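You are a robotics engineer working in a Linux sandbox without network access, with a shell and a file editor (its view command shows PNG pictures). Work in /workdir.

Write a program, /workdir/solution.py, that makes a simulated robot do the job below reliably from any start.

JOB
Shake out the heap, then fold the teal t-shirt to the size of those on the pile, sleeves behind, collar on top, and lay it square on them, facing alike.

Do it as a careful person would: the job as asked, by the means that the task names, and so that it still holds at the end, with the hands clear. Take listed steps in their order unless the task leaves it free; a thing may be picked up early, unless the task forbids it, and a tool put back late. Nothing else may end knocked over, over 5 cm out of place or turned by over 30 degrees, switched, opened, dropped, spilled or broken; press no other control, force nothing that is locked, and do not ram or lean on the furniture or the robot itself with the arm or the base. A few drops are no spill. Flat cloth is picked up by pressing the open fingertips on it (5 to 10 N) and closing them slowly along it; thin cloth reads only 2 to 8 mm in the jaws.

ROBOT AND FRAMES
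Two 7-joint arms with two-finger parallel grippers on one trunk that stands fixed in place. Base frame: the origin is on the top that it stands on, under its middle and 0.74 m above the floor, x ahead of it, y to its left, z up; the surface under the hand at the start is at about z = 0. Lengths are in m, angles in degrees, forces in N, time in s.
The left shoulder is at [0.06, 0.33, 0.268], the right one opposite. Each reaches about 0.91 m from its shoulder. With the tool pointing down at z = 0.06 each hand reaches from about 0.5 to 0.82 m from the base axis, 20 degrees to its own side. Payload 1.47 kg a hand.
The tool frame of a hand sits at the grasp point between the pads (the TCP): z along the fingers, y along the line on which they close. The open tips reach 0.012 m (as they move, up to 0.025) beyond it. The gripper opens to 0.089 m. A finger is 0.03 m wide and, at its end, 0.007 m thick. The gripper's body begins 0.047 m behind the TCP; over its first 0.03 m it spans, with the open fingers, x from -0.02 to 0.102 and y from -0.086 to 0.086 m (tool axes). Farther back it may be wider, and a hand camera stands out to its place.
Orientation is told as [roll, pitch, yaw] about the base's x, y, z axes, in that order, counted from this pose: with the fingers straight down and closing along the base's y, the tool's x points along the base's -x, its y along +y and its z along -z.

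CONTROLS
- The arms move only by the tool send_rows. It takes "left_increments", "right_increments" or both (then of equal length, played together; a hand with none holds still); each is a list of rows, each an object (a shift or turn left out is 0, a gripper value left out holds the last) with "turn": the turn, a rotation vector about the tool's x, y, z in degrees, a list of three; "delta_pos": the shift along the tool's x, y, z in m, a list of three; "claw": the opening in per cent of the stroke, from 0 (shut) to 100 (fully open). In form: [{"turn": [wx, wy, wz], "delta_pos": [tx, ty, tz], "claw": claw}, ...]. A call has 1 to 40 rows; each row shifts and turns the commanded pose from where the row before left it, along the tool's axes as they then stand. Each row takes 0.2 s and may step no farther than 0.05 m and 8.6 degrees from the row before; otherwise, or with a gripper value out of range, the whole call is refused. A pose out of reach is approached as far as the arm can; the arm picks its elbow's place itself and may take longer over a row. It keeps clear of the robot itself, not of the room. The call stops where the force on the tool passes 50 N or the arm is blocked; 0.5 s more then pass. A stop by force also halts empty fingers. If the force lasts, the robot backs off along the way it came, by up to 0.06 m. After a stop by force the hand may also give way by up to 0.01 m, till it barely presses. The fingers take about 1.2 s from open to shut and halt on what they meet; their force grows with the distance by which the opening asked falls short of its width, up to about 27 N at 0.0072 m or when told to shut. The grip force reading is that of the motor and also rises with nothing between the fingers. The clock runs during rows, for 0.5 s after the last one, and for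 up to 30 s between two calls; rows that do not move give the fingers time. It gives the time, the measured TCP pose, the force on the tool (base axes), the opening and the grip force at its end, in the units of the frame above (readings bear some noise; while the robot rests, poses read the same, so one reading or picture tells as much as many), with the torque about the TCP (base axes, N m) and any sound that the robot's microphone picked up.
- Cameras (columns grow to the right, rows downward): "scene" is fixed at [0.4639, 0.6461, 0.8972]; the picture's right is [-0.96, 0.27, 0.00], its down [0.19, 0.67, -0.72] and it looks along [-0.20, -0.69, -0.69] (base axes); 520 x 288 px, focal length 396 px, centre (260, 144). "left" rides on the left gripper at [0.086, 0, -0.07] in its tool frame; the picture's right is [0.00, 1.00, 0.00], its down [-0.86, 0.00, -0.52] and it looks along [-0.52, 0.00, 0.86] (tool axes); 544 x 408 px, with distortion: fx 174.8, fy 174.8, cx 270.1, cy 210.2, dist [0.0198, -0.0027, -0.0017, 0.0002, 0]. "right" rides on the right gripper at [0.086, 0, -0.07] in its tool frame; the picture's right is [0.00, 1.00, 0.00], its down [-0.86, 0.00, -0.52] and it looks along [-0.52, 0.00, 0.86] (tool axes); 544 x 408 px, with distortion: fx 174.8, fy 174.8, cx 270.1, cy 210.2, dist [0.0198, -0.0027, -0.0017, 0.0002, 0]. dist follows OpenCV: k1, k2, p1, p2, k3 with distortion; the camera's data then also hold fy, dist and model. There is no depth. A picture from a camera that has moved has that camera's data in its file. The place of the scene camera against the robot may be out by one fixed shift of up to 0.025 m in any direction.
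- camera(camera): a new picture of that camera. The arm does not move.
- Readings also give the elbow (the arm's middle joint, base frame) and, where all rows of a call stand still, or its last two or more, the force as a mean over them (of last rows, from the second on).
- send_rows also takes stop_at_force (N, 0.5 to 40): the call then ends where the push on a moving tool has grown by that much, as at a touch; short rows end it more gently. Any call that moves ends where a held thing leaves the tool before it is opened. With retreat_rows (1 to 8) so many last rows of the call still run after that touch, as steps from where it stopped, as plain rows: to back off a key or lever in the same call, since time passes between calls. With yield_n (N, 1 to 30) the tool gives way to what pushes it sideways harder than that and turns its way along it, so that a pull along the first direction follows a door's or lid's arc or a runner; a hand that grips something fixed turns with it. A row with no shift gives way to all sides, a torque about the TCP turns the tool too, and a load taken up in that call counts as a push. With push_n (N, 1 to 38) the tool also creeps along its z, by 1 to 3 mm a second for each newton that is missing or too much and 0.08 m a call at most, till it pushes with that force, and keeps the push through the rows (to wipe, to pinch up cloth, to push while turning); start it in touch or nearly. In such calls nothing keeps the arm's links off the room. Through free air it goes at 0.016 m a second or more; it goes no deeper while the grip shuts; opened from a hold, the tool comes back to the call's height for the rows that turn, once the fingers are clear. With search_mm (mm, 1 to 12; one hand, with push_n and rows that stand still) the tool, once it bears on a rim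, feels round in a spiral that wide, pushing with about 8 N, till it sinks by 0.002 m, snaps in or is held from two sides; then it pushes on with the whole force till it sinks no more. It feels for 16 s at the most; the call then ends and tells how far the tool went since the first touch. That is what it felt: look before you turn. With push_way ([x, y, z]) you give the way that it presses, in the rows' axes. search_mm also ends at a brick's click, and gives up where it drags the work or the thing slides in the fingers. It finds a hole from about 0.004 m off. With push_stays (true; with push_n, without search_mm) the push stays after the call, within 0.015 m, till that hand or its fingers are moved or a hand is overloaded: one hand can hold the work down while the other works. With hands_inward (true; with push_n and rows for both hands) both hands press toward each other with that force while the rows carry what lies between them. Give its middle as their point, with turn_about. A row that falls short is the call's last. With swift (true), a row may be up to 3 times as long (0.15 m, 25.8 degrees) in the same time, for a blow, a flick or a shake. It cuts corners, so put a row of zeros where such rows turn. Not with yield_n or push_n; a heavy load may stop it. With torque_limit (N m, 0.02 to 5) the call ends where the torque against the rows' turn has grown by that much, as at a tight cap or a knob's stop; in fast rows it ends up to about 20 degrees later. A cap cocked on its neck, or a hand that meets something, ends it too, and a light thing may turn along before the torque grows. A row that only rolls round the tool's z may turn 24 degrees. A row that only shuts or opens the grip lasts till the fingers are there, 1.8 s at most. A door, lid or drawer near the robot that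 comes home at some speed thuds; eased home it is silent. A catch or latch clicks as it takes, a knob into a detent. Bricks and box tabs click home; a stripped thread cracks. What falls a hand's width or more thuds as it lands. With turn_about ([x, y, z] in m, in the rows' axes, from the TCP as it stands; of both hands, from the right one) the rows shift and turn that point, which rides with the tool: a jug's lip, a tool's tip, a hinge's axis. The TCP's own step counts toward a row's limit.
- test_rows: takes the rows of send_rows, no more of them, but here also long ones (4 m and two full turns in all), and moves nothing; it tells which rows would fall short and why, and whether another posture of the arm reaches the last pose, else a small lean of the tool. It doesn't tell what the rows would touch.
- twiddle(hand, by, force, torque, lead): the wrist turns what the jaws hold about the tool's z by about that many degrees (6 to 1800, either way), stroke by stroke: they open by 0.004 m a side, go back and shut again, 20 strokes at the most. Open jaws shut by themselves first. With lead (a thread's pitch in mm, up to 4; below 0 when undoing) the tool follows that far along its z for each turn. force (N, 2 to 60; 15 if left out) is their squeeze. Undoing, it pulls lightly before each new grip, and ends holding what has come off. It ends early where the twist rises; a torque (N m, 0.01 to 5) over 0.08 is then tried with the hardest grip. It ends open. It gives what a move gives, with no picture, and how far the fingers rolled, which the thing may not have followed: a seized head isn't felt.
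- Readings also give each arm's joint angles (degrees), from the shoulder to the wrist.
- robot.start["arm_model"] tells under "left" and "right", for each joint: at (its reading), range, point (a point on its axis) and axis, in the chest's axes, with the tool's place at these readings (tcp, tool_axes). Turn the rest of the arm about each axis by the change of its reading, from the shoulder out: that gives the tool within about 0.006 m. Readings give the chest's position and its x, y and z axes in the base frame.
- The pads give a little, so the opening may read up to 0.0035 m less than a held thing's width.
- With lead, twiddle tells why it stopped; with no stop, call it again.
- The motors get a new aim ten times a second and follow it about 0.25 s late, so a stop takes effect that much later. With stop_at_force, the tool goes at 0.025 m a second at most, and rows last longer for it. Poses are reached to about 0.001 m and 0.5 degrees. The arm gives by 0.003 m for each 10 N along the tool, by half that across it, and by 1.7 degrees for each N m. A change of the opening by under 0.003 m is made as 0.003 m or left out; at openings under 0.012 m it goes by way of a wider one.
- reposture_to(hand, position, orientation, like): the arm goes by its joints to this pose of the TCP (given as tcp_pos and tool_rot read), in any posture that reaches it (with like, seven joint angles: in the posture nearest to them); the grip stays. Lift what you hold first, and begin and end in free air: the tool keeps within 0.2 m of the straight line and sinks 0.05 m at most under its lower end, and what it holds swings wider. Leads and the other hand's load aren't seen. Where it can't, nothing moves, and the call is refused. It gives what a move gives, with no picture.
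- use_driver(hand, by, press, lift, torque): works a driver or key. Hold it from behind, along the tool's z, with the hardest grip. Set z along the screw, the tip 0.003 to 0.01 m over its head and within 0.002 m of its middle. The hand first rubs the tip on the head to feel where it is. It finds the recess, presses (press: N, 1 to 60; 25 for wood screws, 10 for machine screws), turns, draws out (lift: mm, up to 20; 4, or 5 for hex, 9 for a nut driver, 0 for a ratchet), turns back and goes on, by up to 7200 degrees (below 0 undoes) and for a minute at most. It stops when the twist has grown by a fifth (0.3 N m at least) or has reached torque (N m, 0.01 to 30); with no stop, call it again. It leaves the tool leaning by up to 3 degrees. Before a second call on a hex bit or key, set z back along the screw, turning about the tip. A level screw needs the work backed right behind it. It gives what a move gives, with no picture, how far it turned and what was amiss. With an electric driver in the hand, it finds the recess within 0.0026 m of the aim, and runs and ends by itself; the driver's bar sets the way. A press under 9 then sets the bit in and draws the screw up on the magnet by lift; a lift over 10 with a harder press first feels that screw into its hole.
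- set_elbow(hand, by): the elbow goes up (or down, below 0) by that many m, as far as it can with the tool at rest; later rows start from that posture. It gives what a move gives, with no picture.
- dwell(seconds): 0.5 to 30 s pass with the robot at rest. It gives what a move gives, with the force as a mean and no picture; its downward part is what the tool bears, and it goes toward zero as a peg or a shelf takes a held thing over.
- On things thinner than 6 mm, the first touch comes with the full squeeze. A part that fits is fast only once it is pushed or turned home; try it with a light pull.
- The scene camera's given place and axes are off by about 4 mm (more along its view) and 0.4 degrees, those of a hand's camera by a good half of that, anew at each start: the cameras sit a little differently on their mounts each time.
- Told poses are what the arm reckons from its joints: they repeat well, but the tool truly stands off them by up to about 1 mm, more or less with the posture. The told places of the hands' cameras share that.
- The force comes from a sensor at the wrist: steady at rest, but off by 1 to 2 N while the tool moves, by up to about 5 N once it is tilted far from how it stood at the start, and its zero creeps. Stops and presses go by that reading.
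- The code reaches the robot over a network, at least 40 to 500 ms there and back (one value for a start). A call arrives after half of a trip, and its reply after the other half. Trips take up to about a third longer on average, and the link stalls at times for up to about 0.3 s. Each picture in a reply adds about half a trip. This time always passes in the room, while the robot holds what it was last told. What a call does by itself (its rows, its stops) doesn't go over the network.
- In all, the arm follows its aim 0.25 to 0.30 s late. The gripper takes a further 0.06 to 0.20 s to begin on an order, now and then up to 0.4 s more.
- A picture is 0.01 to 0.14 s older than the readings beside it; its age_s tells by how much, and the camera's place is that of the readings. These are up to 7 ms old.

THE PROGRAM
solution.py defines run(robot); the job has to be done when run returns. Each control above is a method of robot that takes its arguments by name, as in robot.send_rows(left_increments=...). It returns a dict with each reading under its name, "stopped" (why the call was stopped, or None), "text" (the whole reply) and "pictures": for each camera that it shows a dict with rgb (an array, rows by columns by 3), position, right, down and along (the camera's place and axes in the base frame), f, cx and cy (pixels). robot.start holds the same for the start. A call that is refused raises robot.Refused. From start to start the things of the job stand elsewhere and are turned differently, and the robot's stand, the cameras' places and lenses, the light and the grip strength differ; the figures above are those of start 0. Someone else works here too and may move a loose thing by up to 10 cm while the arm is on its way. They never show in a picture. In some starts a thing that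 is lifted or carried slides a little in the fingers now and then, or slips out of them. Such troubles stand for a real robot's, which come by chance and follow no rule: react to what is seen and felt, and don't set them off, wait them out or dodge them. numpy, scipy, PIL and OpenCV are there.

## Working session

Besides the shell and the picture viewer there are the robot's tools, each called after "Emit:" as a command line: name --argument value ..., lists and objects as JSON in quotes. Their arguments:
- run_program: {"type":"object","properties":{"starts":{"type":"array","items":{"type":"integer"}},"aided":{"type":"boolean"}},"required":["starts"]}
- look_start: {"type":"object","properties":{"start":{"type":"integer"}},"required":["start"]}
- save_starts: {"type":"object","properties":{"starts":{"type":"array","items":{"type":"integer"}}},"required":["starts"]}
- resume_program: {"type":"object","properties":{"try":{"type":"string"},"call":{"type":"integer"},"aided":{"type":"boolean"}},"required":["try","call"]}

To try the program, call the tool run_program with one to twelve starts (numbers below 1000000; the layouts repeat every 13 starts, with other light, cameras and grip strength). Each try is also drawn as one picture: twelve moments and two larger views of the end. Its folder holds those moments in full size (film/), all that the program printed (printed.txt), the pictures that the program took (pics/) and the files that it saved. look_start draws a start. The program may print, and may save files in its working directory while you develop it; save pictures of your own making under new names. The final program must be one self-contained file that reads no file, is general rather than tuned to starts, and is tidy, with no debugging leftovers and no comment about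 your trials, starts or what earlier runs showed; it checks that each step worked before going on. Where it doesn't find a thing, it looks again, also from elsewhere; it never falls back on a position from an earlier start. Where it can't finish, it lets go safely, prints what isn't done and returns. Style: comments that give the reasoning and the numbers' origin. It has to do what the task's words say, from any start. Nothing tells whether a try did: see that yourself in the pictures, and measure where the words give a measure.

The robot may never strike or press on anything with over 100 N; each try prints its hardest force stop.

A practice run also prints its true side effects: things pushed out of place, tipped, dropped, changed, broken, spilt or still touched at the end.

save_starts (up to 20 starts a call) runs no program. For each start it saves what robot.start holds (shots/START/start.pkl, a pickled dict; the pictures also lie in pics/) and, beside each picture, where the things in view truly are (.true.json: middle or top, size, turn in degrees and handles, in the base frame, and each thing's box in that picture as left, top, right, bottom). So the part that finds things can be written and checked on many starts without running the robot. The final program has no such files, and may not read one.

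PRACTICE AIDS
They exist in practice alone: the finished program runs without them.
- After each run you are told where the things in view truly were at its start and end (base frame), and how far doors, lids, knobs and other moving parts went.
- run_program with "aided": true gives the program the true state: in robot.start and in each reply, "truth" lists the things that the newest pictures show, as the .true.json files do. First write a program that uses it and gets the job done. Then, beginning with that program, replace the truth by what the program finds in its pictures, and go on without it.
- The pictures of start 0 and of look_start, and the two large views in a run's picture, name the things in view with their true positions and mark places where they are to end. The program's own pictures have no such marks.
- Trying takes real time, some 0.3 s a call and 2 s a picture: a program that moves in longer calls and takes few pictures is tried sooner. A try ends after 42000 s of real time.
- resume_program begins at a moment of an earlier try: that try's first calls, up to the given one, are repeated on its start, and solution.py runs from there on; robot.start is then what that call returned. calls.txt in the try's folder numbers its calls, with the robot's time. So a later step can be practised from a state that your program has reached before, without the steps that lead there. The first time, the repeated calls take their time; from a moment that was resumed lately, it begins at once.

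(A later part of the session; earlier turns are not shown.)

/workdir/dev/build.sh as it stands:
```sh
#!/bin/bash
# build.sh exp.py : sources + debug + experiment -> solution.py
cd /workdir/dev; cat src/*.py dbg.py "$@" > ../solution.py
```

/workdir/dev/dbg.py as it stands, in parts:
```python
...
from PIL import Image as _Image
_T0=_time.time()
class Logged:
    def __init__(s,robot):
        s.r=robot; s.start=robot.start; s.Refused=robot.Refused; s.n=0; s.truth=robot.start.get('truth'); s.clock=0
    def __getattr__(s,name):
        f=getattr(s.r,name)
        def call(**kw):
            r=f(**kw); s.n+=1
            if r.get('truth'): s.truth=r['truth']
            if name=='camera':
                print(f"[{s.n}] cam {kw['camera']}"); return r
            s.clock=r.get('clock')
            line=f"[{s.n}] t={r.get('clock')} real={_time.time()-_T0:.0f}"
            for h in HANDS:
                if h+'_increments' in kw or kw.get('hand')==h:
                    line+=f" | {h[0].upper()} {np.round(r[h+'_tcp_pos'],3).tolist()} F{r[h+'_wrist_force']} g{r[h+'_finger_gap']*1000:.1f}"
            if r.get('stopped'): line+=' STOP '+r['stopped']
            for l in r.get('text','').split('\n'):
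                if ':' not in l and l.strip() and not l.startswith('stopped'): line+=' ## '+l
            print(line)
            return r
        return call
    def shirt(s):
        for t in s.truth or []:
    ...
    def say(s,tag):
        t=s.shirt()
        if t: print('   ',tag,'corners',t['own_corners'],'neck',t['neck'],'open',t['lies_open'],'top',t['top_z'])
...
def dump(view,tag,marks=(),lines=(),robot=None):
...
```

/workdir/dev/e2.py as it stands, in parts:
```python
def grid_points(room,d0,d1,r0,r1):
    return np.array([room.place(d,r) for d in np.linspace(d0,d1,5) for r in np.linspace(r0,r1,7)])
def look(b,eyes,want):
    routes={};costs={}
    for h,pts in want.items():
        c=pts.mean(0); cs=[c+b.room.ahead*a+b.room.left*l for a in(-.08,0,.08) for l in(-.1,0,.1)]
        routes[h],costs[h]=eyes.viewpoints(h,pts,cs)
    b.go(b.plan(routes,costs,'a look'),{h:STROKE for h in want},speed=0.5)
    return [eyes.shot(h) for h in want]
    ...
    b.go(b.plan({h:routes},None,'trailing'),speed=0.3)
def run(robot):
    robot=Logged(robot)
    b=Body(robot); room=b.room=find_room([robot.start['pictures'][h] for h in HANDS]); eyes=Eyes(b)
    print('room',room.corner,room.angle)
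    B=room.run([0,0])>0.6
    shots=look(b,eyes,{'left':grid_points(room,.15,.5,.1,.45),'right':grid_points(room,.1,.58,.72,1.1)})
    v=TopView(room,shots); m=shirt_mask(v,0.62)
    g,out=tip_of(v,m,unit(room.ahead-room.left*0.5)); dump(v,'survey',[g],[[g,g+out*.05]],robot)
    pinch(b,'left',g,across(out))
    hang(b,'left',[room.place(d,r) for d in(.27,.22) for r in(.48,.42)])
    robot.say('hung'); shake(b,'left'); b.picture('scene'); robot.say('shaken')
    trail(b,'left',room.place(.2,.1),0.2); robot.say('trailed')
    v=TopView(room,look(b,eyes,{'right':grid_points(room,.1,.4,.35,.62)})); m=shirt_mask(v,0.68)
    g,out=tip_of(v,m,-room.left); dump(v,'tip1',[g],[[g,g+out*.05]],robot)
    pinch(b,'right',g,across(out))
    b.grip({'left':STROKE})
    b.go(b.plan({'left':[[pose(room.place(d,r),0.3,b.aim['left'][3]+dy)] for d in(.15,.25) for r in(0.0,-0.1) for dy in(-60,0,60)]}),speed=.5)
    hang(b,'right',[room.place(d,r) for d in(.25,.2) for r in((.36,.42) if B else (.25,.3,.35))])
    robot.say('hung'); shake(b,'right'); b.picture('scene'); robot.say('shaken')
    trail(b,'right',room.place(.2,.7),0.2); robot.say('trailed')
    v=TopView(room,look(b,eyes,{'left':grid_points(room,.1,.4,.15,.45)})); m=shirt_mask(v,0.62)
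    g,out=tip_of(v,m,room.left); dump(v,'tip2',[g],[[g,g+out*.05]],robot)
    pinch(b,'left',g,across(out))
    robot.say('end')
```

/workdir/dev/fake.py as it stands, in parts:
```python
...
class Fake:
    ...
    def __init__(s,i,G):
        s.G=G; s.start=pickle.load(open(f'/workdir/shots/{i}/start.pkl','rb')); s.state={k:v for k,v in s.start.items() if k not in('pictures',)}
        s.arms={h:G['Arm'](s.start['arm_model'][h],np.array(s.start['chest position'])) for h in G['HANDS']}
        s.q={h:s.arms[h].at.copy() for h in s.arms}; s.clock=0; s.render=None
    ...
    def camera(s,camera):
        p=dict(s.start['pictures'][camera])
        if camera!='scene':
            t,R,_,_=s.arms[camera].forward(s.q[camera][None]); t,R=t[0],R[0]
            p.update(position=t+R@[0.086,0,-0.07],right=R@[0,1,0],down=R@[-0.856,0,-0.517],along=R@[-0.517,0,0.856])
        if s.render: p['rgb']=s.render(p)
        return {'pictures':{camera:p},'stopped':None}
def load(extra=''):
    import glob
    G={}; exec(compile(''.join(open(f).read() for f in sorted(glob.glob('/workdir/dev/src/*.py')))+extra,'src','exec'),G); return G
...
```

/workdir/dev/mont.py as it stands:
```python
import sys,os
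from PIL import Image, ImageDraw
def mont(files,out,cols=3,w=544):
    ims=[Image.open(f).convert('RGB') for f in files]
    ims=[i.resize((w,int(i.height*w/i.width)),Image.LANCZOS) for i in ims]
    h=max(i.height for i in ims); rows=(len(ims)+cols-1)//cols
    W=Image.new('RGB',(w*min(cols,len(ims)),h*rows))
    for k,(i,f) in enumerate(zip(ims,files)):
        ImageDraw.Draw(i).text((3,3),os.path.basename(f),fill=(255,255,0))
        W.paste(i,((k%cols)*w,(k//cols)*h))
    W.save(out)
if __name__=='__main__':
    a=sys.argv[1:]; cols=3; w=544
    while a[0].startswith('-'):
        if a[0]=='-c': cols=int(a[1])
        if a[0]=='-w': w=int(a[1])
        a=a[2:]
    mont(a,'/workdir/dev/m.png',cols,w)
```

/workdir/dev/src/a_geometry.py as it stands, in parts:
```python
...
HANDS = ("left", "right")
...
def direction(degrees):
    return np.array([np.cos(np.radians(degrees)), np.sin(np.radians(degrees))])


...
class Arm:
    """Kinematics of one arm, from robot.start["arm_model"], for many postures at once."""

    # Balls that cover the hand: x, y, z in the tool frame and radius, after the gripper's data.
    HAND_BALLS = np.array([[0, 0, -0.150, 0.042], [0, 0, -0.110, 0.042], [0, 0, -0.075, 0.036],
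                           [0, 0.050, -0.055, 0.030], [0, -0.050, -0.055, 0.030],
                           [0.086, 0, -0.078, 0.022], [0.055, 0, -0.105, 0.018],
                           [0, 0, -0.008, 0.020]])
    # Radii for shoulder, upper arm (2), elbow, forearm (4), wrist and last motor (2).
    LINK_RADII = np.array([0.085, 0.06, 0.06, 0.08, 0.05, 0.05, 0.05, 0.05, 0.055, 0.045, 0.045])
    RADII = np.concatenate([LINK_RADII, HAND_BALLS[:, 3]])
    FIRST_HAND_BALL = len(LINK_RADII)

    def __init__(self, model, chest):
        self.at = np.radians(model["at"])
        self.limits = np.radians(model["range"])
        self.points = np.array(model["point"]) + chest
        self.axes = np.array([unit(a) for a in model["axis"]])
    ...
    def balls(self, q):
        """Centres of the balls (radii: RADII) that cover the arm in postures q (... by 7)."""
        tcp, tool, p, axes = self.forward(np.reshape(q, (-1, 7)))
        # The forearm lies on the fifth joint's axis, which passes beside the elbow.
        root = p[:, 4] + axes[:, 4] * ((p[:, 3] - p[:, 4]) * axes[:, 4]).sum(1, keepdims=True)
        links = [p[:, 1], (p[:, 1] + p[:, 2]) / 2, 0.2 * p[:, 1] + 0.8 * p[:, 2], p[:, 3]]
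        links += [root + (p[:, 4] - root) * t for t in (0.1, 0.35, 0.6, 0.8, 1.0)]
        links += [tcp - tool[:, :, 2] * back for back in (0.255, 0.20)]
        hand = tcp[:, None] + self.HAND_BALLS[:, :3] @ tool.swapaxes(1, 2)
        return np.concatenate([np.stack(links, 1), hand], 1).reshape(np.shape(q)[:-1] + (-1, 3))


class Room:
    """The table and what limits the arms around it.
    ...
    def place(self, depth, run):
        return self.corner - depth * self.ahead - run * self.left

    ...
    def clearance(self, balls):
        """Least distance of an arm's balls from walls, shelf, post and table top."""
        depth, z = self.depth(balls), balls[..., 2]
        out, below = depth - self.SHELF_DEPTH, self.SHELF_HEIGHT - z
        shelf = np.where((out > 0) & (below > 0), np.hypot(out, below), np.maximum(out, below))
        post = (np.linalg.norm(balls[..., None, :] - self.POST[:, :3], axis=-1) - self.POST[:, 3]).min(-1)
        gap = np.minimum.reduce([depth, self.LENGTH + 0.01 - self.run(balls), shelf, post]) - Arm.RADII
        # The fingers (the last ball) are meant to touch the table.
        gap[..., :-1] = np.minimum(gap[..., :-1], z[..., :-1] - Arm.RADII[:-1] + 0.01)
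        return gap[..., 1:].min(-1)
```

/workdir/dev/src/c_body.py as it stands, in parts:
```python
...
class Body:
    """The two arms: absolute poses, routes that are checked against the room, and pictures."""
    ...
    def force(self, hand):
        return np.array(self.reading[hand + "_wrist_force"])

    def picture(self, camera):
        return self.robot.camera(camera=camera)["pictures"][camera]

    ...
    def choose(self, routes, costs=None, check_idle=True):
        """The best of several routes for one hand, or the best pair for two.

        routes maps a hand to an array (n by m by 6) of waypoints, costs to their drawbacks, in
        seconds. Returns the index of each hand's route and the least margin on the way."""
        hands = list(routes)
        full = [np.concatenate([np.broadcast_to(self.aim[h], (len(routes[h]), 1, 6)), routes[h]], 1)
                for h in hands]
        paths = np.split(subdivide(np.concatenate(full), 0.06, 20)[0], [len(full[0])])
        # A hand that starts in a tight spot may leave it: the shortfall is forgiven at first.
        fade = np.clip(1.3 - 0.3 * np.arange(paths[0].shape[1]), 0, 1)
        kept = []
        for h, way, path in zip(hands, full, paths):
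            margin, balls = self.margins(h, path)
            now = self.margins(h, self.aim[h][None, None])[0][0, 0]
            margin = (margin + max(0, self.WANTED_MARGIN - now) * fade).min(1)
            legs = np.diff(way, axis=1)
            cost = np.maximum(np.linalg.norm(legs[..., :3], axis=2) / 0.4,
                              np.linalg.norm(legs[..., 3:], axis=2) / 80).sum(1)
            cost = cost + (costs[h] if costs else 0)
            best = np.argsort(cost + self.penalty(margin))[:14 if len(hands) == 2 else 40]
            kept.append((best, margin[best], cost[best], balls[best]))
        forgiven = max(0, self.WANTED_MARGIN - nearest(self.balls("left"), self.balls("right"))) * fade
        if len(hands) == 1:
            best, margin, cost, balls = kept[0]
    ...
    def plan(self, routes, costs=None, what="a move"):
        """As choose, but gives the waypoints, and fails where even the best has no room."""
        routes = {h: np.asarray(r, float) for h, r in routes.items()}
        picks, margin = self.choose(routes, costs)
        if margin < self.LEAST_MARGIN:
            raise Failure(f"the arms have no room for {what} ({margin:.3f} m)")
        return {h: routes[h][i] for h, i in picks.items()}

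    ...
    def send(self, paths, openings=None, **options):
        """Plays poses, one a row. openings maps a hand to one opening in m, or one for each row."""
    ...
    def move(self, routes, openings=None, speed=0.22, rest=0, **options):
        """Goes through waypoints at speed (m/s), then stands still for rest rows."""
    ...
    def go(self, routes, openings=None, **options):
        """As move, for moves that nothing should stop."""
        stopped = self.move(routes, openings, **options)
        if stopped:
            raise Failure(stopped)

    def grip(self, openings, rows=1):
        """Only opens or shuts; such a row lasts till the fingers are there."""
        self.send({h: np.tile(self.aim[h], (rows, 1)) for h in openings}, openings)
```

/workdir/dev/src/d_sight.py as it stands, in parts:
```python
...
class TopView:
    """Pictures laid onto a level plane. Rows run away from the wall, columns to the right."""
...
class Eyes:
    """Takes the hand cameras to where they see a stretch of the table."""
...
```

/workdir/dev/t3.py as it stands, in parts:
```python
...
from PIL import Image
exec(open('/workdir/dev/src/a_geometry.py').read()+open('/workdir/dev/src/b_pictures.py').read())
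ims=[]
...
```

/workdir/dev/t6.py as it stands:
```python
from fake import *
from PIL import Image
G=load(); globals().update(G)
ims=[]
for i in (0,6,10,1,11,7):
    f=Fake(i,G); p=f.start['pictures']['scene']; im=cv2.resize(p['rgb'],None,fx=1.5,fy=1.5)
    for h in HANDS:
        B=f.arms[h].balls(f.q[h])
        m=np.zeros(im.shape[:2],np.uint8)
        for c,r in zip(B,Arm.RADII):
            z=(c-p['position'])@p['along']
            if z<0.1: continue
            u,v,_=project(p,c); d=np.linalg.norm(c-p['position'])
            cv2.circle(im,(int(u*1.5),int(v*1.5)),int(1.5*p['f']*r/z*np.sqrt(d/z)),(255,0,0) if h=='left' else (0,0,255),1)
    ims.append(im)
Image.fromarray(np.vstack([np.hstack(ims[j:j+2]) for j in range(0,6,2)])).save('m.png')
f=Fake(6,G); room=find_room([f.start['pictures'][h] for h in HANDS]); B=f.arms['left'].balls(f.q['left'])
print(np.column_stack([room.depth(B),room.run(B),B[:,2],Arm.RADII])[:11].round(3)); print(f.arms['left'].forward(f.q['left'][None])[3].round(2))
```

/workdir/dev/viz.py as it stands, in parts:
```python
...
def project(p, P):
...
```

View /workdir/dev/m.png

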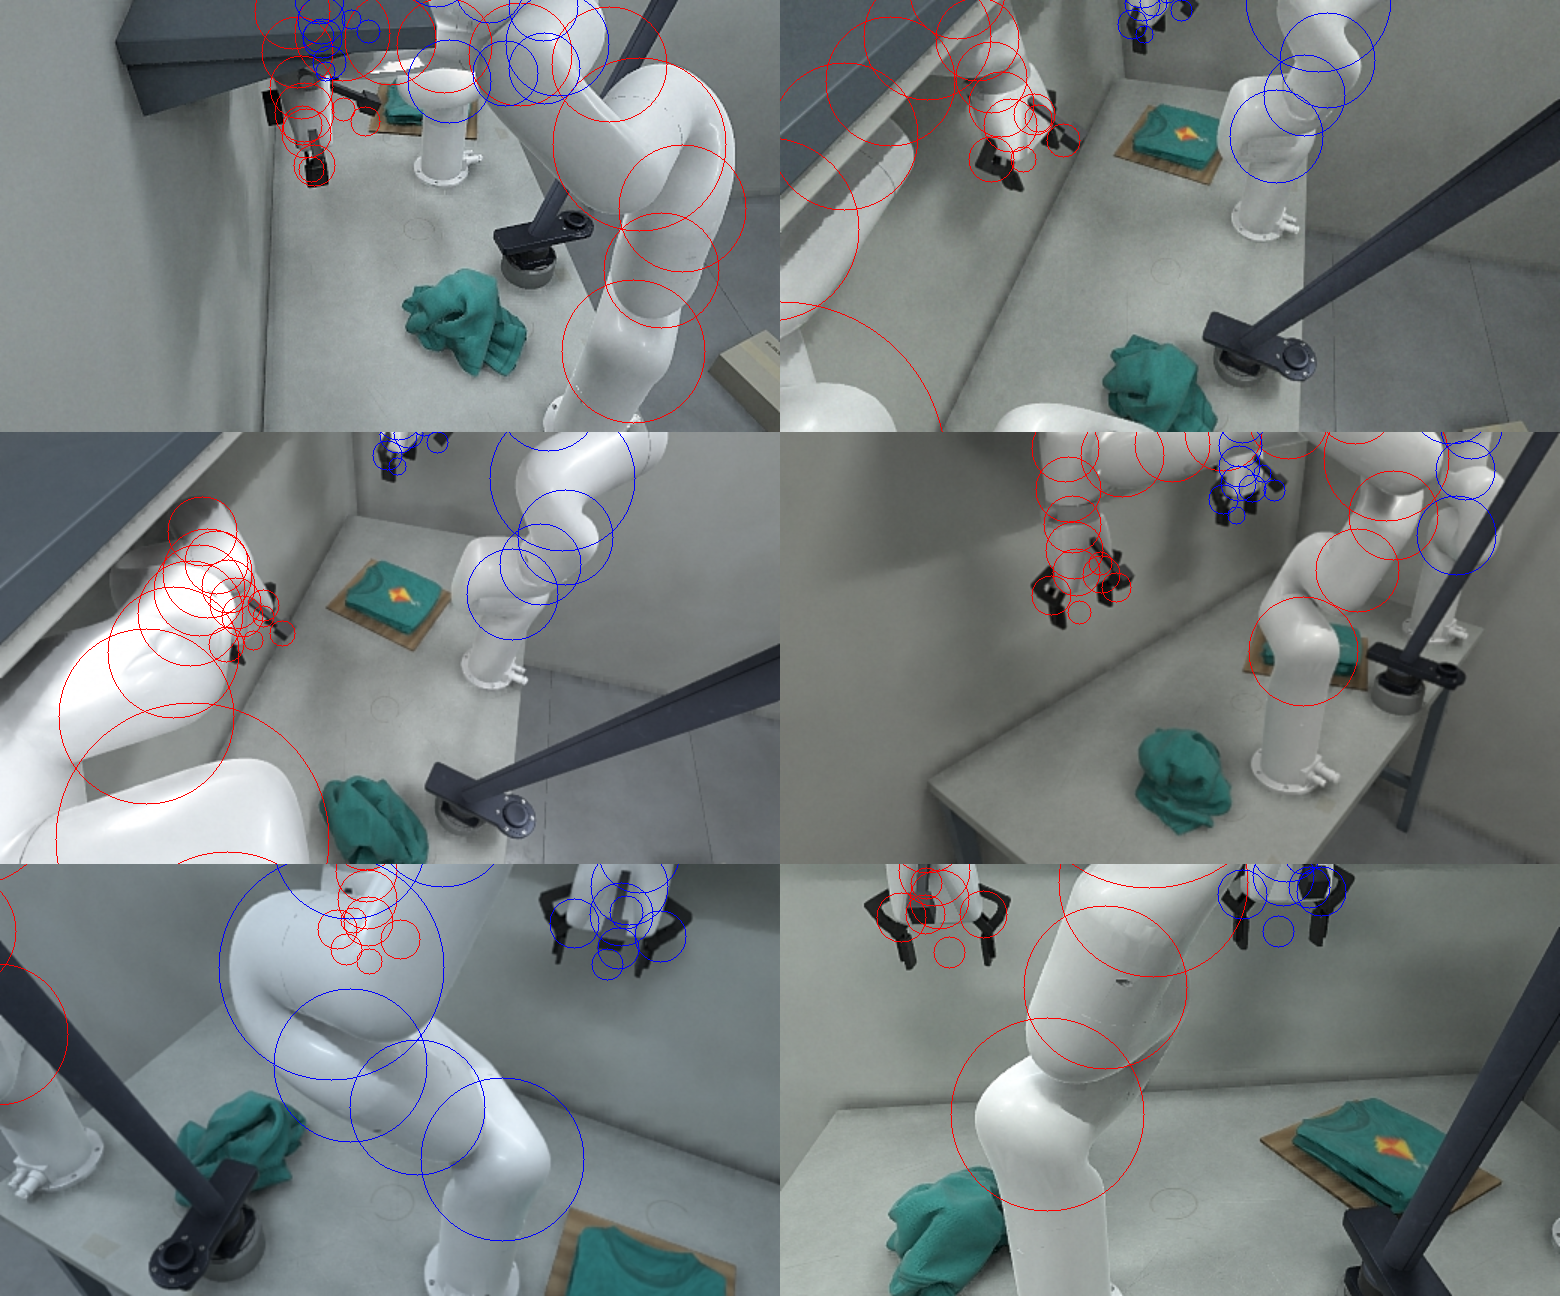

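```bash
cd /workdir/dev; python3 - <<'EOF'
p='src/a_geometry.py'; s=open(p).read()
s=s.replace("""                           [0, 0.050, -0.055, 0.030], [0, -0.050, -0.055, 0.030],""","""                           [0, 0.054, -0.060, 0.030], [0, -0.054, -0.060, 0.030],""")
s=s.replace("""    # Radii for shoulder, upper arm (2), elbow, forearm (4), wrist and last motor (2).
    LINK_RADII = np.array([0.085, 0.06, 0.06, 0.08, 0.05, 0.05, 0.05, 0.05, 0.055, 0.045, 0.045])""",
"""    # Radii for shoulder (3), upper arm (2), elbow (2), forearm (4), wrist (3) and last motor (2).
    LINK_RADII = np.array([0.06, 0.055, 0.055, 0.058, 0.058, 0.062, 0.055, 0.052, 0.05, 0.05, 0.045,
                           0.045, 0.045, 0.048, 0.045, 0.045])""")
s=s.replace("""        links = [p[:, 1], (p[:, 1] + p[:, 2]) / 2, 0.2 * p[:, 1] + 0.8 * p[:, 2], p[:, 3]]
        links += [root + (p[:, 4] - root) * t for t in (0.1, 0.35, 0.6, 0.8, 1.0)]
""","""        upper, fore = p[:, 2] - p[:, 1], p[:, 4] - root
        # The housings of shoulder, elbow and wrist bulge to one side, along their joints' axes.
        links = [p[:, 1], p[:, 1] + 0.06 * axes[:, 1], p[:, 1] + 0.28 * upper + 0.05 * axes[:, 1],
                 p[:, 1] + 0.5 * upper, p[:, 1] + 0.78 * upper - 0.02 * axes[:, 3],
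                 p[:, 3], p[:, 3] - 0.055 * axes[:, 3]]
        links += [root + fore * t for t in (0.12, 0.35, 0.56, 0.78)]
        links += [root + 0.8 * fore + 0.05 * axes[:, 5], p[:, 4] + 0.055 * axes[:, 5], p[:, 4]]
""")
s=s.replace("""        out, below = depth - self.SHELF_DEPTH, self.SHELF_HEIGHT - z
""","""        # The shelf's brackets slope down to 0.04 m below it at the wall.
        out, below = depth - self.SHELF_DEPTH, self.SHELF_HEIGHT - z - np.maximum(0.04 - 0.27 * depth, 0)
""")
open(p,'w').write(s)
p='src/c_body.py'; s=open(p).read()
s=s.replace("""            margin = (margin + max(0, self.WANTED_MARGIN - now) * fade).min(1)
""","""            margin = (margin + max(0, self.WANTED_MARGIN - now) * fade * (margin > now - 0.001)).min(1)
""")
s=s.replace("# A hand that starts in a tight spot may leave it: the shortfall is forgiven at first.","# A hand in a tight spot may leave it: the shortfall is forgiven at first, unless it grows.")
open(p,'w').write(s)
p='dbg.py'; s=open(p).read()
s=s.replace("_T0=_time.time()","""_T0=_time.time()
_LOG=[None]
def print(*a):
    if _LOG[0] is None: _LOG[0]=open('log.txt','w')
    _LOG[0].write(' '.join(str(x) for x in a)+'\\n'); _LOG[0].flush()""")
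open(p,'w').write(s)
EOF
sed -i 's/(0,6,10,1,11,7)/(0,10,1,2)/; s/range(0,6,2)/range(0,4,2)/' t6.py; python3 t6.py >/dev/null
python3 - <<'EOF'
s=open('/workdir/dev/e2.py').read()
open('/workdir/dev/common.py','w').write(s[:s.index('def run(robot)')]+'''
def carry(b,points,what,leans=((0,0),),yaws=(0,),pref=None,**kw):
    """points: hand -> list of xyz; the tool's lean and yaw at each waypoint blend from now to a choice"""
    routes={};costs={}
    for h,P in points.items():
        a=b.aim[h]; P=np.array(P,float); n=len(P); R=[];C=[]
        for dy in yaws:
            for l in (leans[h] if isinstance(leans,dict) else leans):
                t=np.arange(1,n+1)[:,None]/n
                R.append(np.column_stack([P,a[3]+dy*t,a[4:]*(1-t)+np.array(l)*t])); C.append(abs(dy)/60+np.linalg.norm(l)/60)
        routes[h]=np.array(R);costs[h]=np.array(C)
    b.go(b.plan(routes,costs,what),**kw)
ALL_LEANS=[(0,0)]+[l*direction(d) for l in(30,50,70,90) for d in range(0,360,45)]
''')
EOF
cat > e3.py <<'EOF'
def run(robot):
    robot=Logged(robot)
    print(list(robot.start))
    import pickle
    S=pickle.load(open('/workdir/shots/9/start.pkl','rb')) if 0 else None
    robot.start={**START9,**robot.start}
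    robot.start['pictures']={h:robot.camera(camera=h)['pictures'][h] for h in HANDS}
    b=Body(robot); room=b.room=Room([0.43617351,0.44725124],6.5); eyes=Eyes(b)
    P=lambda d,r,z:[*room.place(d,r),z]
    carry(b,{'left':[P(.26,.33,.25),P(.3,.26,.46)],'right':[P(.26,.66,.3),P(.3,.60,.46)]},'lift',ALL_LEANS,(-60,0,60),speed=0.3)
    robot.say('lifted')
    for w in (0.36,0.375,0.39,0.405,0.42,0.435,0.45):
        carry(b,{'left':[P(.3,.43-w/2,.46)],'right':[P(.3,.43+w/2,.46)]},'stretch',{h:[b.aim[h][4:]] for h in HANDS},rest=1)
        f=(b.force('right')-b.force('left'))[:2]@room.left/2
        robot.say(f'w {w} f {f:.1f}')
        if f>2: break
    b.picture('scene')
    a={h:b.aim[h] for h in HANDS}; d=np.array([*room.ahead*0.06,-0.02,0,0,0])
    b.send({h:np.array([a[h]+d,a[h]-d*.5,a[h]+d,a[h]-d*.5,a[h],a[h]]) for h in HANDS},swift=True)
    robot.say('shaken')
    w-=0.01
    carry(b,{'left':[P(.38,.43-w/2,.38)],'right':[P(.38,.43+w/2,.38)]},'back',ALL_LEANS,(0,),speed=0.3)
    robot.say('back')
    carry(b,{'left':[P(.2,.43-w/2,.18),P(.09,.43-w/2,.04)],'right':[P(.2,.43+w/2,.18),P(.09,.43+w/2,.04)]},'lay',[(0,0)]+[l*direction(d) for l in(20,40) for d in range(0,360,45)],(-60,-30,0,30,60),speed=0.22)
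    robot.say('laid')
    b.grip({h:0.04 for h in HANDS})
    v=TopView(room,look(b,eyes,{'left':grid_points(room,.03,.5,.18,.45),'right':grid_points(room,.03,.5,.42,.7)}))
    dump(v,'flat',robot=robot); robot.say('end')
EOF
python3 - <<'EOF'
import pickle
s=pickle.load(open('/workdir/shots/9/start.pkl','rb'))
open('/workdir/dev/start9.py','w').write('\nSTART9='+repr({'arm_model':s['arm_model']})+'\n')
EOF
./build.sh common.py start9.py e3.py
cat > t7.py <<'EOF'
from fake import *
import os
G=load(open('dbg.py').read()+open('common.py').read()+open('start9.py').read()+open('e3.py').read()); os.chdir('/tmp/w')
f=Fake(9,G)
# replay approx: last joint angles are not logged, so replay the e2 waypoints by IK
b=G['Body'](f); P=G['pose']
b.move({'left':[P((.306,.023),.15,-90),P((.306,.023),.027,-90)],'right':[P((.316,-.272),.2,90)]})
f.start={**f.start,**f.state}
G['run'](f); print(open('log.txt').read()[-1500:])
EOF
python3 t7.py
```

```text
Traceback (most recent call last):
  File "/workdir/dev/t7.py", line 7, in <module>
    b.move({'left':[P((.306,.023),.15,-90),P((.306,.023),.027,-90)],'right':[P((.316,-.272),.2,90)]})
    ~~~~~~^^^^^^^^^^^^^^^^^^^^^^^^^^^^^^^^^^^^^^^^^^^^^^^^^^^^^^^^^^^^^^^^^^^^^^^^^^^^^^^^^^^^^^^^^^^
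  File "src", line 437, in move
ValueError: setting an array element with a sequence. The requested array has an inhomogeneous shape after 1 dimensions. The detected shape was (2,) + inhomogeneous part.
```

View /workdir/dev/m.png

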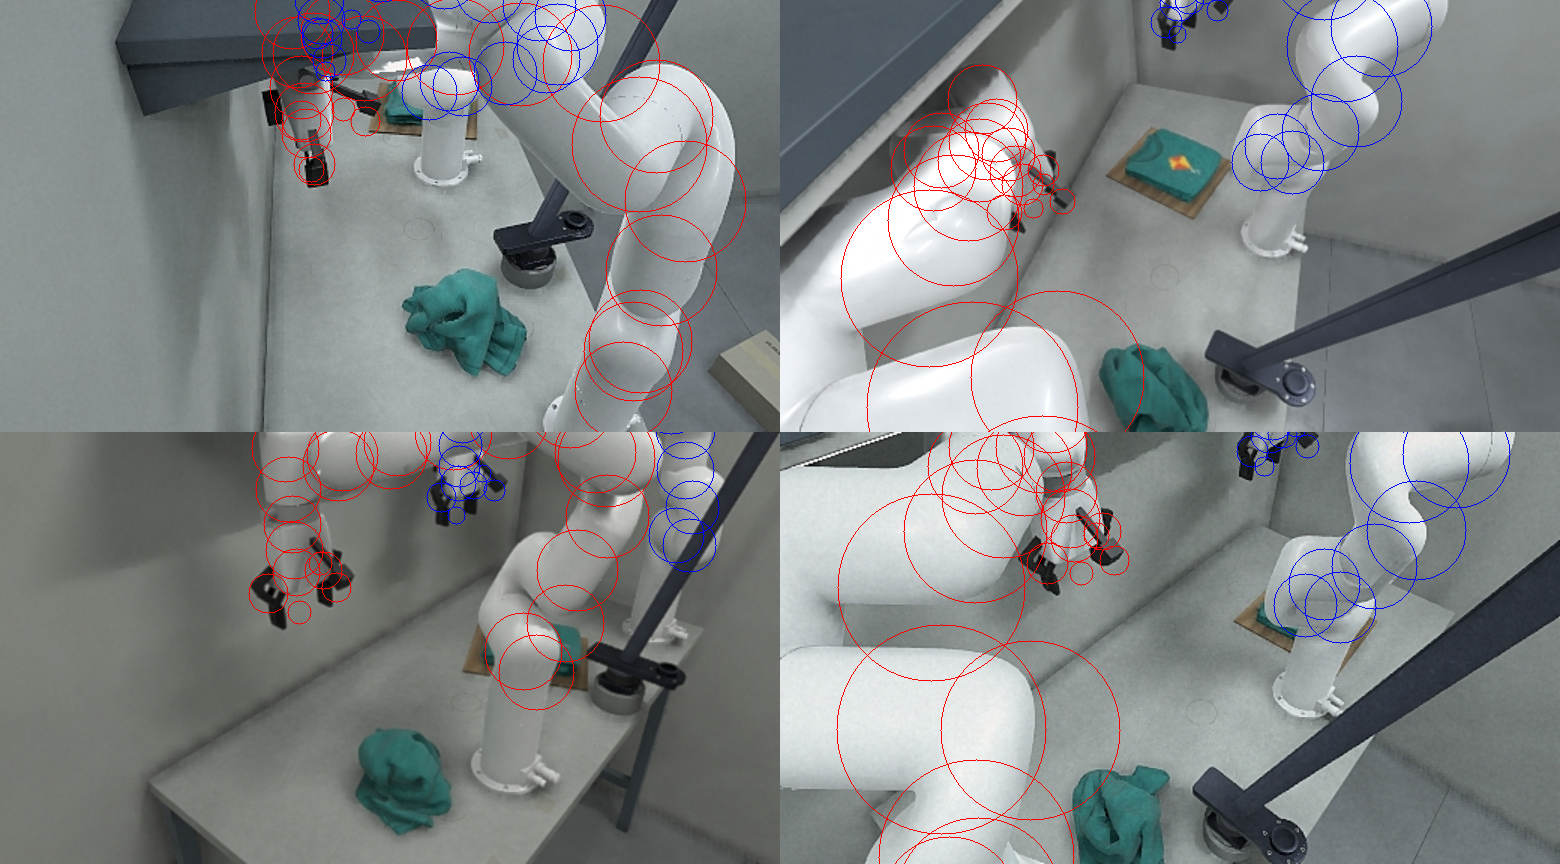

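```bash
cd /workdir/dev; python3 - <<'EOF'
p='src/a_geometry.py'; s=open(p).read()
s=s.replace("""        # The housings of shoulder, elbow and wrist bulge to one side, along their joints' axes.
        links = [p[:, 1], p[:, 1] + 0.06 * axes[:, 1], p[:, 1] + 0.28 * upper + 0.05 * axes[:, 1],
                 p[:, 1] + 0.5 * upper, p[:, 1] + 0.78 * upper - 0.02 * axes[:, 3],
                 p[:, 3], p[:, 3] - 0.055 * axes[:, 3]]""","""        # The housings of shoulder, elbow and wrist bulge along their joints' axes, to mirrored
        # sides on the two arms (whose first axes point up and down).
        side = axes * self.axes[0, 2]
        links = [p[:, 1], p[:, 1] + 0.06 * side[:, 1], p[:, 1] + 0.28 * upper + 0.05 * side[:, 1],
                 p[:, 1] + 0.5 * upper, p[:, 1] + 0.78 * upper - 0.02 * side[:, 3],
                 p[:, 3], p[:, 3] - 0.055 * side[:, 3]]""")
s=s.replace("links += [root + 0.8 * fore + 0.05 * axes[:, 5], p[:, 4] + 0.055 * axes[:, 5], p[:, 4]]","links += [root + 0.8 * fore - 0.05 * side[:, 5], p[:, 4] - 0.055 * side[:, 5], p[:, 4]]")
open(p,'w').write(s)
p='dbg.py'; s=open(p).read()
s=s.replace("            print(line)\n","""            print(line)
            with open('state.txt','a') as fh: fh.write(repr({'n':s.n,**{k:v for k,v in r.items() if k not in('text','pictures')}})+'\\n')
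""")
open(p,'w').write(s)
EOF
cat > t6.py <<'EOF'
from fake import *
import viz
from PIL import Image
G=load(); globals().update(G)
ims=[]
for fn,q in (('020',{'right':[-33.7,-55,26.8,153.8,49.7,91,155.4],'left':[60.4,-42.2,-1.3,140.8,-0.8,81.5,-100.5]}),('023',{'right':[-33.7,-55,26.8,153.8,49.7,91,155.4],'left':[60.2,-34,-.9,110.3,-.4,103.9,-100.6]})):
    f=Fake(2,G); p={**f.start['pictures']['scene'],'rgb':viz.load(f'/workdir/runs/003_start2/pics/{fn}_scene.png')['rgb']}; im=cv2.resize(p['rgb'],None,fx=1.5,fy=1.5)
    for h in HANDS:
        B=f.arms[h].balls(np.radians(q[h]))
        for c,r in zip(B,Arm.RADII):
            z=(c-p['position'])@p['along']
            if z<0.1: continue
            u,v,_=project(p,c); d=np.linalg.norm(c-p['position'])
            cv2.circle(im,(int(u*1.5),int(v*1.5)),int(1.5*p['f']*r/z*np.sqrt(d/z)),(255,0,0) if h=='left' else (0,0,255),1)
    ims.append(im)
Image.fromarray(np.hstack(ims)).save('m.png')
EOF
python3 t6.py; sed -i "s/'right':\[P((.316,-.272),.2,90)\]/'right':[P((.316,-.272),.2,90)]*2/" t7.py; python3 t7.py; ./build.sh common.py start9.py e3.py
```

```text
0.0, 0.0] g88.8 | R [0.206, -0.183, 0.46] F[0.0, 0.0, 0.0] g88.8
[4] t=7.2 real=0 | L [0.166, 0.165, 0.46] F[0.0, 0.0, 0.0] g88.8 | R [0.207, -0.193, 0.46] F[0.0, 0.0, 0.0] g88.8
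[5] t=8.2 real=0 | L [0.166, 0.172, 0.46] F[0.0, 0.0, 0.0] g88.8 | R [0.208, -0.2, 0.46] F[0.0, 0.0, 0.0] g88.8
[6] t=9.2 real=0 | L [0.165, 0.18, 0.46] F[0.0, 0.0, 0.0] g88.8 | R [0.209, -0.208, 0.46] F[0.0, 0.0, 0.0] g88.8
[7] t=10.2 real=0 | L [0.164, 0.187, 0.46] F[0.0, 0.0, 0.0] g88.8 | R [0.21, -0.215, 0.46] F[0.0, 0.0, 0.0] g88.8
[8] t=11.2 real=0 | L [0.163, 0.195, 0.46] F[0.0, 0.0, 0.0] g88.8 | R [0.21, -0.223, 0.46] F[0.0, 0.0, 0.0] g88.8
[9] t=12.2 real=0 | L [0.162, 0.202, 0.46] F[0.0, 0.0, 0.0] g88.8 | R [0.211, -0.23, 0.46] F[0.0, 0.0, 0.0] g88.8
[10] t=13.2 real=0 | L [0.161, 0.21, 0.46] F[0.0, 0.0, 0.0] g88.8 | R [0.212, -0.238, 0.46] F[0.0, 0.0, 0.0] g88.8
[11] cam scene
[12] t=15.0 real=0 | L [0.161, 0.21, 0.46] F[0.0, 0.0, 0.0] g88.8 | R [0.212, -0.238, 0.46] F[0.0, 0.0, 0.0] g88.8
[13] t=16.8 real=0 | L [0.082, 0.196, 0.38] F[0.0, 0.0, 0.0] g88.8 | R [0.132, -0.242, 0.38] F[0.0, 0.0, 0.0] g88.8
[14] t=19.8 real=0 | L [0.37, 0.228, 0.04] F[0.0, 0.0, 0.0] g88.8 | R [0.42, -0.209, 0.04] F[0.0, 0.0, 0.0] g88.8
[15] t=20.6 real=0 | L [0.37, 0.228, 0.04] F[0.0, 0.0, 0.0] g40.0 | R [0.42, -0.209, 0.04] F[0.0, 0.0, 0.0] g40.0
[16] t=22.6 real=1 | L [0.195, 0.103, 0.281] F[0.0, 0.0, 0.0] g89.0 | R [0.308, -0.064, 0.281] F[0.0, 0.0, 0.0] g89.0
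[17] cam left
[18] cam right
    view v01_flat
```

View /workdir/dev/m.png

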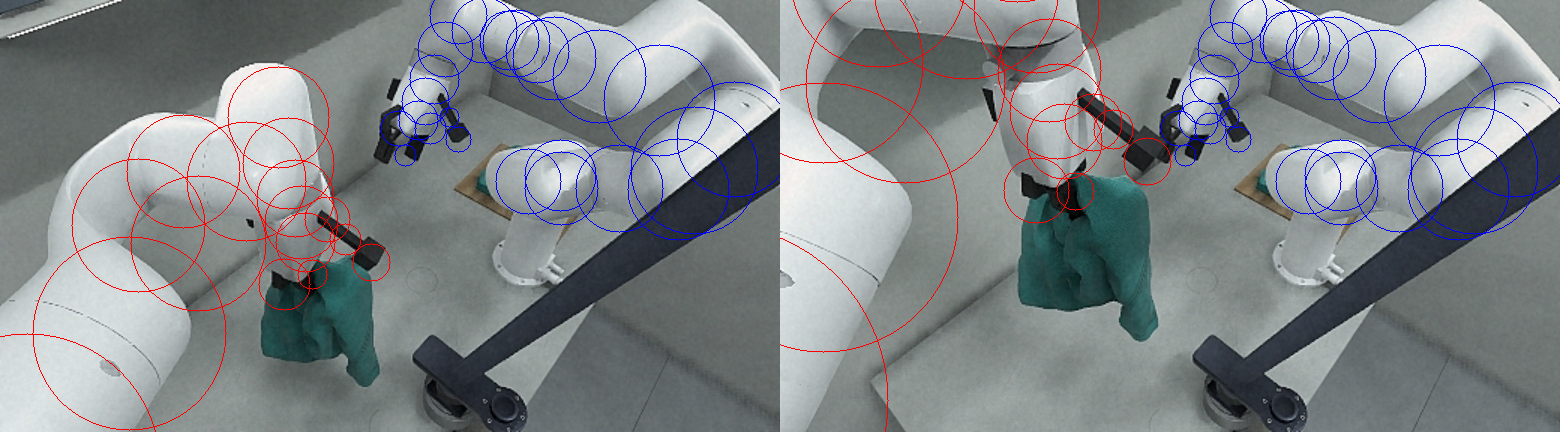

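```bash
cd /workdir/dev; sed -i 's/root + 0.8 \* fore - 0.05 \* side\[:, 5\], p\[:, 4\] - 0.055 \* side\[:, 5\]/root + 0.76 * fore - 0.055 * side[:, 5], p[:, 4] - 0.062 * side[:, 5]/' src/a_geometry.py; ./build.sh common.py start9.py e3.py
```

```text
(no output)
```

Emit:
resume_program --try "004_start9" --call 29 --aided true

```text
start 9: the program ran to its end; ended at 78 s after 15 calls; force stops 0; side effects: none; picture: runs/005_start9/film.png
truly, at the start (base frame, m): teal t-shirt middle [0.115, 0.14, 0.032], its own corners (two of the hem, then the upper outer ends) [[0.12, 0.184, 0.001], [0.145, 0.137, 0.002], [0.139, 0.029, 0.001], [0.057, 0.172, 0.001]], the middle of its top edge [0.116, 0.105, 0.044], 20% lying open; folded teal t-shirt middle [0.303, -0.394, 0.039], turned -67.0 degrees; folded teal t-shirt middle [0.31, -0.387, 0.018], turned -68.0 degrees; display board middle [0.305, -0.391, 0.004], turned -67.0 degrees
truly, at the end (base frame, m): teal t-shirt middle [0.332, 0.018, 0.009], its own corners (two of the hem, then the upper outer ends) [[0.133, -0.11, 0.007], [0.169, 0.172, 0.002], [0.369, 0.205, 0.005], [0.429, -0.189, 0.009]], the middle of its top edge [0.393, -0.013, 0.002], 65% lying open; folded teal t-shirt middle [0.303, -0.394, 0.039], turned -67.0 degrees; folded teal t-shirt middle [0.31, -0.387, 0.018], turned -68.0 degrees; display board middle [0.305, -0.391, 0.004], turned -67.0 degrees
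```

```bash
cd /workdir/runs; d=$(ls -d * | tail -1); echo $d; cut -c1-200 $d/log.txt
```

```text
005_start9
['stopped', 'text', 'clock', 'left_tcp_pos', 'left_tool_rot', 'left_wrist_force', 'left_mean force', 'left_torque', 'left_finger_gap', 'left_grip_force', 'left_joint angles', 'left_elbow', 'right_tcp_
[1] cam left
[2] cam right
[3] t=62.9 real=1119 | L [0.169, 0.156, 0.458] F[0.8, -0.1, 0.1] g6.0 | R [0.205, -0.182, 0.46] F[0.1, 0.2, -0.9] g4.8
    lifted corners [[0.221, -0.113, 0.116], [0.2, 0.176, 0.172], [0.186, 0.164, 0.435], [0.214, -0.191, 0.436]] neck [0.251, -0.035, 0.373] open 0.22 top 0.465
[4] t=63.9 real=1140 | L [0.167, 0.165, 0.461] F[0.5, -0.2, 0.2] g6.0 | R [0.207, -0.193, 0.46] F[-0.1, 0.3, -0.8] g4.8
    w 0.36 f 0.3 corners [[0.21, -0.11, 0.119], [0.185, 0.179, 0.174], [0.184, 0.172, 0.437], [0.216, -0.202, 0.436]] neck [0.241, -0.041, 0.386] open 0.2 top 0.468
[5] t=64.8 real=1159 | L [0.166, 0.172, 0.459] F[0.7, -0.7, -0.1] g6.0 | R [0.208, -0.2, 0.46] F[0.0, 0.3, -1.1] g4.8
    w 0.375 f 0.5 corners [[0.209, -0.111, 0.121], [0.18, 0.177, 0.172], [0.183, 0.18, 0.436], [0.217, -0.209, 0.437]] neck [0.243, -0.042, 0.396] open 0.19 top 0.466
[6] t=65.8 real=1179 | L [0.164, 0.18, 0.46] F[0.9, -1.4, -0.2] g6.0 | R [0.209, -0.207, 0.46] F[0.1, 1.4, -0.6] g4.8
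    w 0.39 f 1.4 corners [[0.209, -0.108, 0.125], [0.176, 0.176, 0.173], [0.181, 0.187, 0.437], [0.218, -0.216, 0.436]] neck [0.239, -0.044, 0.403] open 0.19 top 0.468
[7] t=66.8 real=1196 | L [0.164, 0.187, 0.46] F[1.1, -3.3, -0.1] g6.0 | R [0.209, -0.216, 0.46] F[-0.4, 2.7, -0.5] g4.8
    w 0.405 f 3.1 corners [[0.212, -0.109, 0.131], [0.176, 0.173, 0.174], [0.181, 0.194, 0.437], [0.218, -0.224, 0.436]] neck [0.232, -0.047, 0.401] open 0.16 top 0.467
[8] cam scene
[9] t=68.7 real=1232 | L [0.162, 0.187, 0.46] F[1.0, -2.6, 0.0] g6.0 | R [0.208, -0.216, 0.461] F[-0.7, 2.8, -0.8] g4.8
    shaken corners [[0.187, -0.118, 0.131], [0.144, 0.163, 0.173], [0.18, 0.194, 0.437], [0.217, -0.224, 0.437]] neck [0.224, -0.048, 0.396] open 0.16 top 0.468
[10] t=70.8 real=1273 | L [0.086, 0.174, 0.38] F[0.3, -0.2, -0.2] g5.2 | R [0.131, -0.22, 0.38] F[-0.4, 0.8, -0.6] g4.4
    back corners [[0.129, -0.119, 0.05], [0.089, 0.176, 0.101], [0.086, 0.165, 0.351], [0.13, -0.219, 0.353]] neck [0.129, -0.052, 0.302] open 0.13 top 0.391
[11] t=73.9 real=1346 | L [0.373, 0.206, 0.039] F[0.4, -1.1, 0.2] g5.2 | R [0.418, -0.186, 0.04] F[-0.2, 1.0, 0.2] g4.4
    laid corners [[0.133, -0.11, 0.006], [0.169, 0.172, 0.002], [0.369, 0.199, 0.01], [0.423, -0.191, 0.014]] neck [0.395, -0.023, 0.002] open 0.61 top 0.051
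[12] t=75.3 real=1369 | L [0.373, 0.206, 0.039] F[0.1, 0.0, 0.3] g40.4 | R [0.418, -0.186, 0.04] F[-0.5, -0.1, -0.4] g39.6
[13] t=77.7 real=1390 | L [0.201, 0.171, 0.282] F[0.4, 0.2, 0.3] g88.8 | R [0.323, -0.197, 0.282] F[0.2, -0.4, -0.1] g88.8
[14] cam left
[15] cam right
    view v01_flat
    end corners [[0.133, -0.11, 0.007], [0.169, 0.172, 0.002], [0.369, 0.205, 0.005], [0.429, -0.189, 0.009]] neck [0.393, -0.013, 0.002] open 0.65 top 0.038
```

```bash
cd /workdir/runs/005_start9; ls pics film; python3 ../../dev/mont.py -c 2 -w 900 v01_flat.png $(ls pics/*scene.png | tail -1) $(ls pics/*left.png | tail -1) $(ls pics/*right.png | tail -1); tail -5 calls.txt
```

```text
film:
00_0s.png
01_5s.png
02_11s.png
03_22s.png
04_28s.png
05_34s.png
06_41s.png
07_46s.png
08_59s.png
09_67s.png
10_74s.png
11_78s.png

pics:
040_left.json
040_left.png
041_right.json
041_right.png
048_scene.json
048_scene.png
055_left.json
055_left.png
056_right.json
056_right.png
40 73.9 s send_rows
41 75.3 s send_rows
42 77.7 s send_rows
43 77.8 s camera
44 77.9 s camera
```

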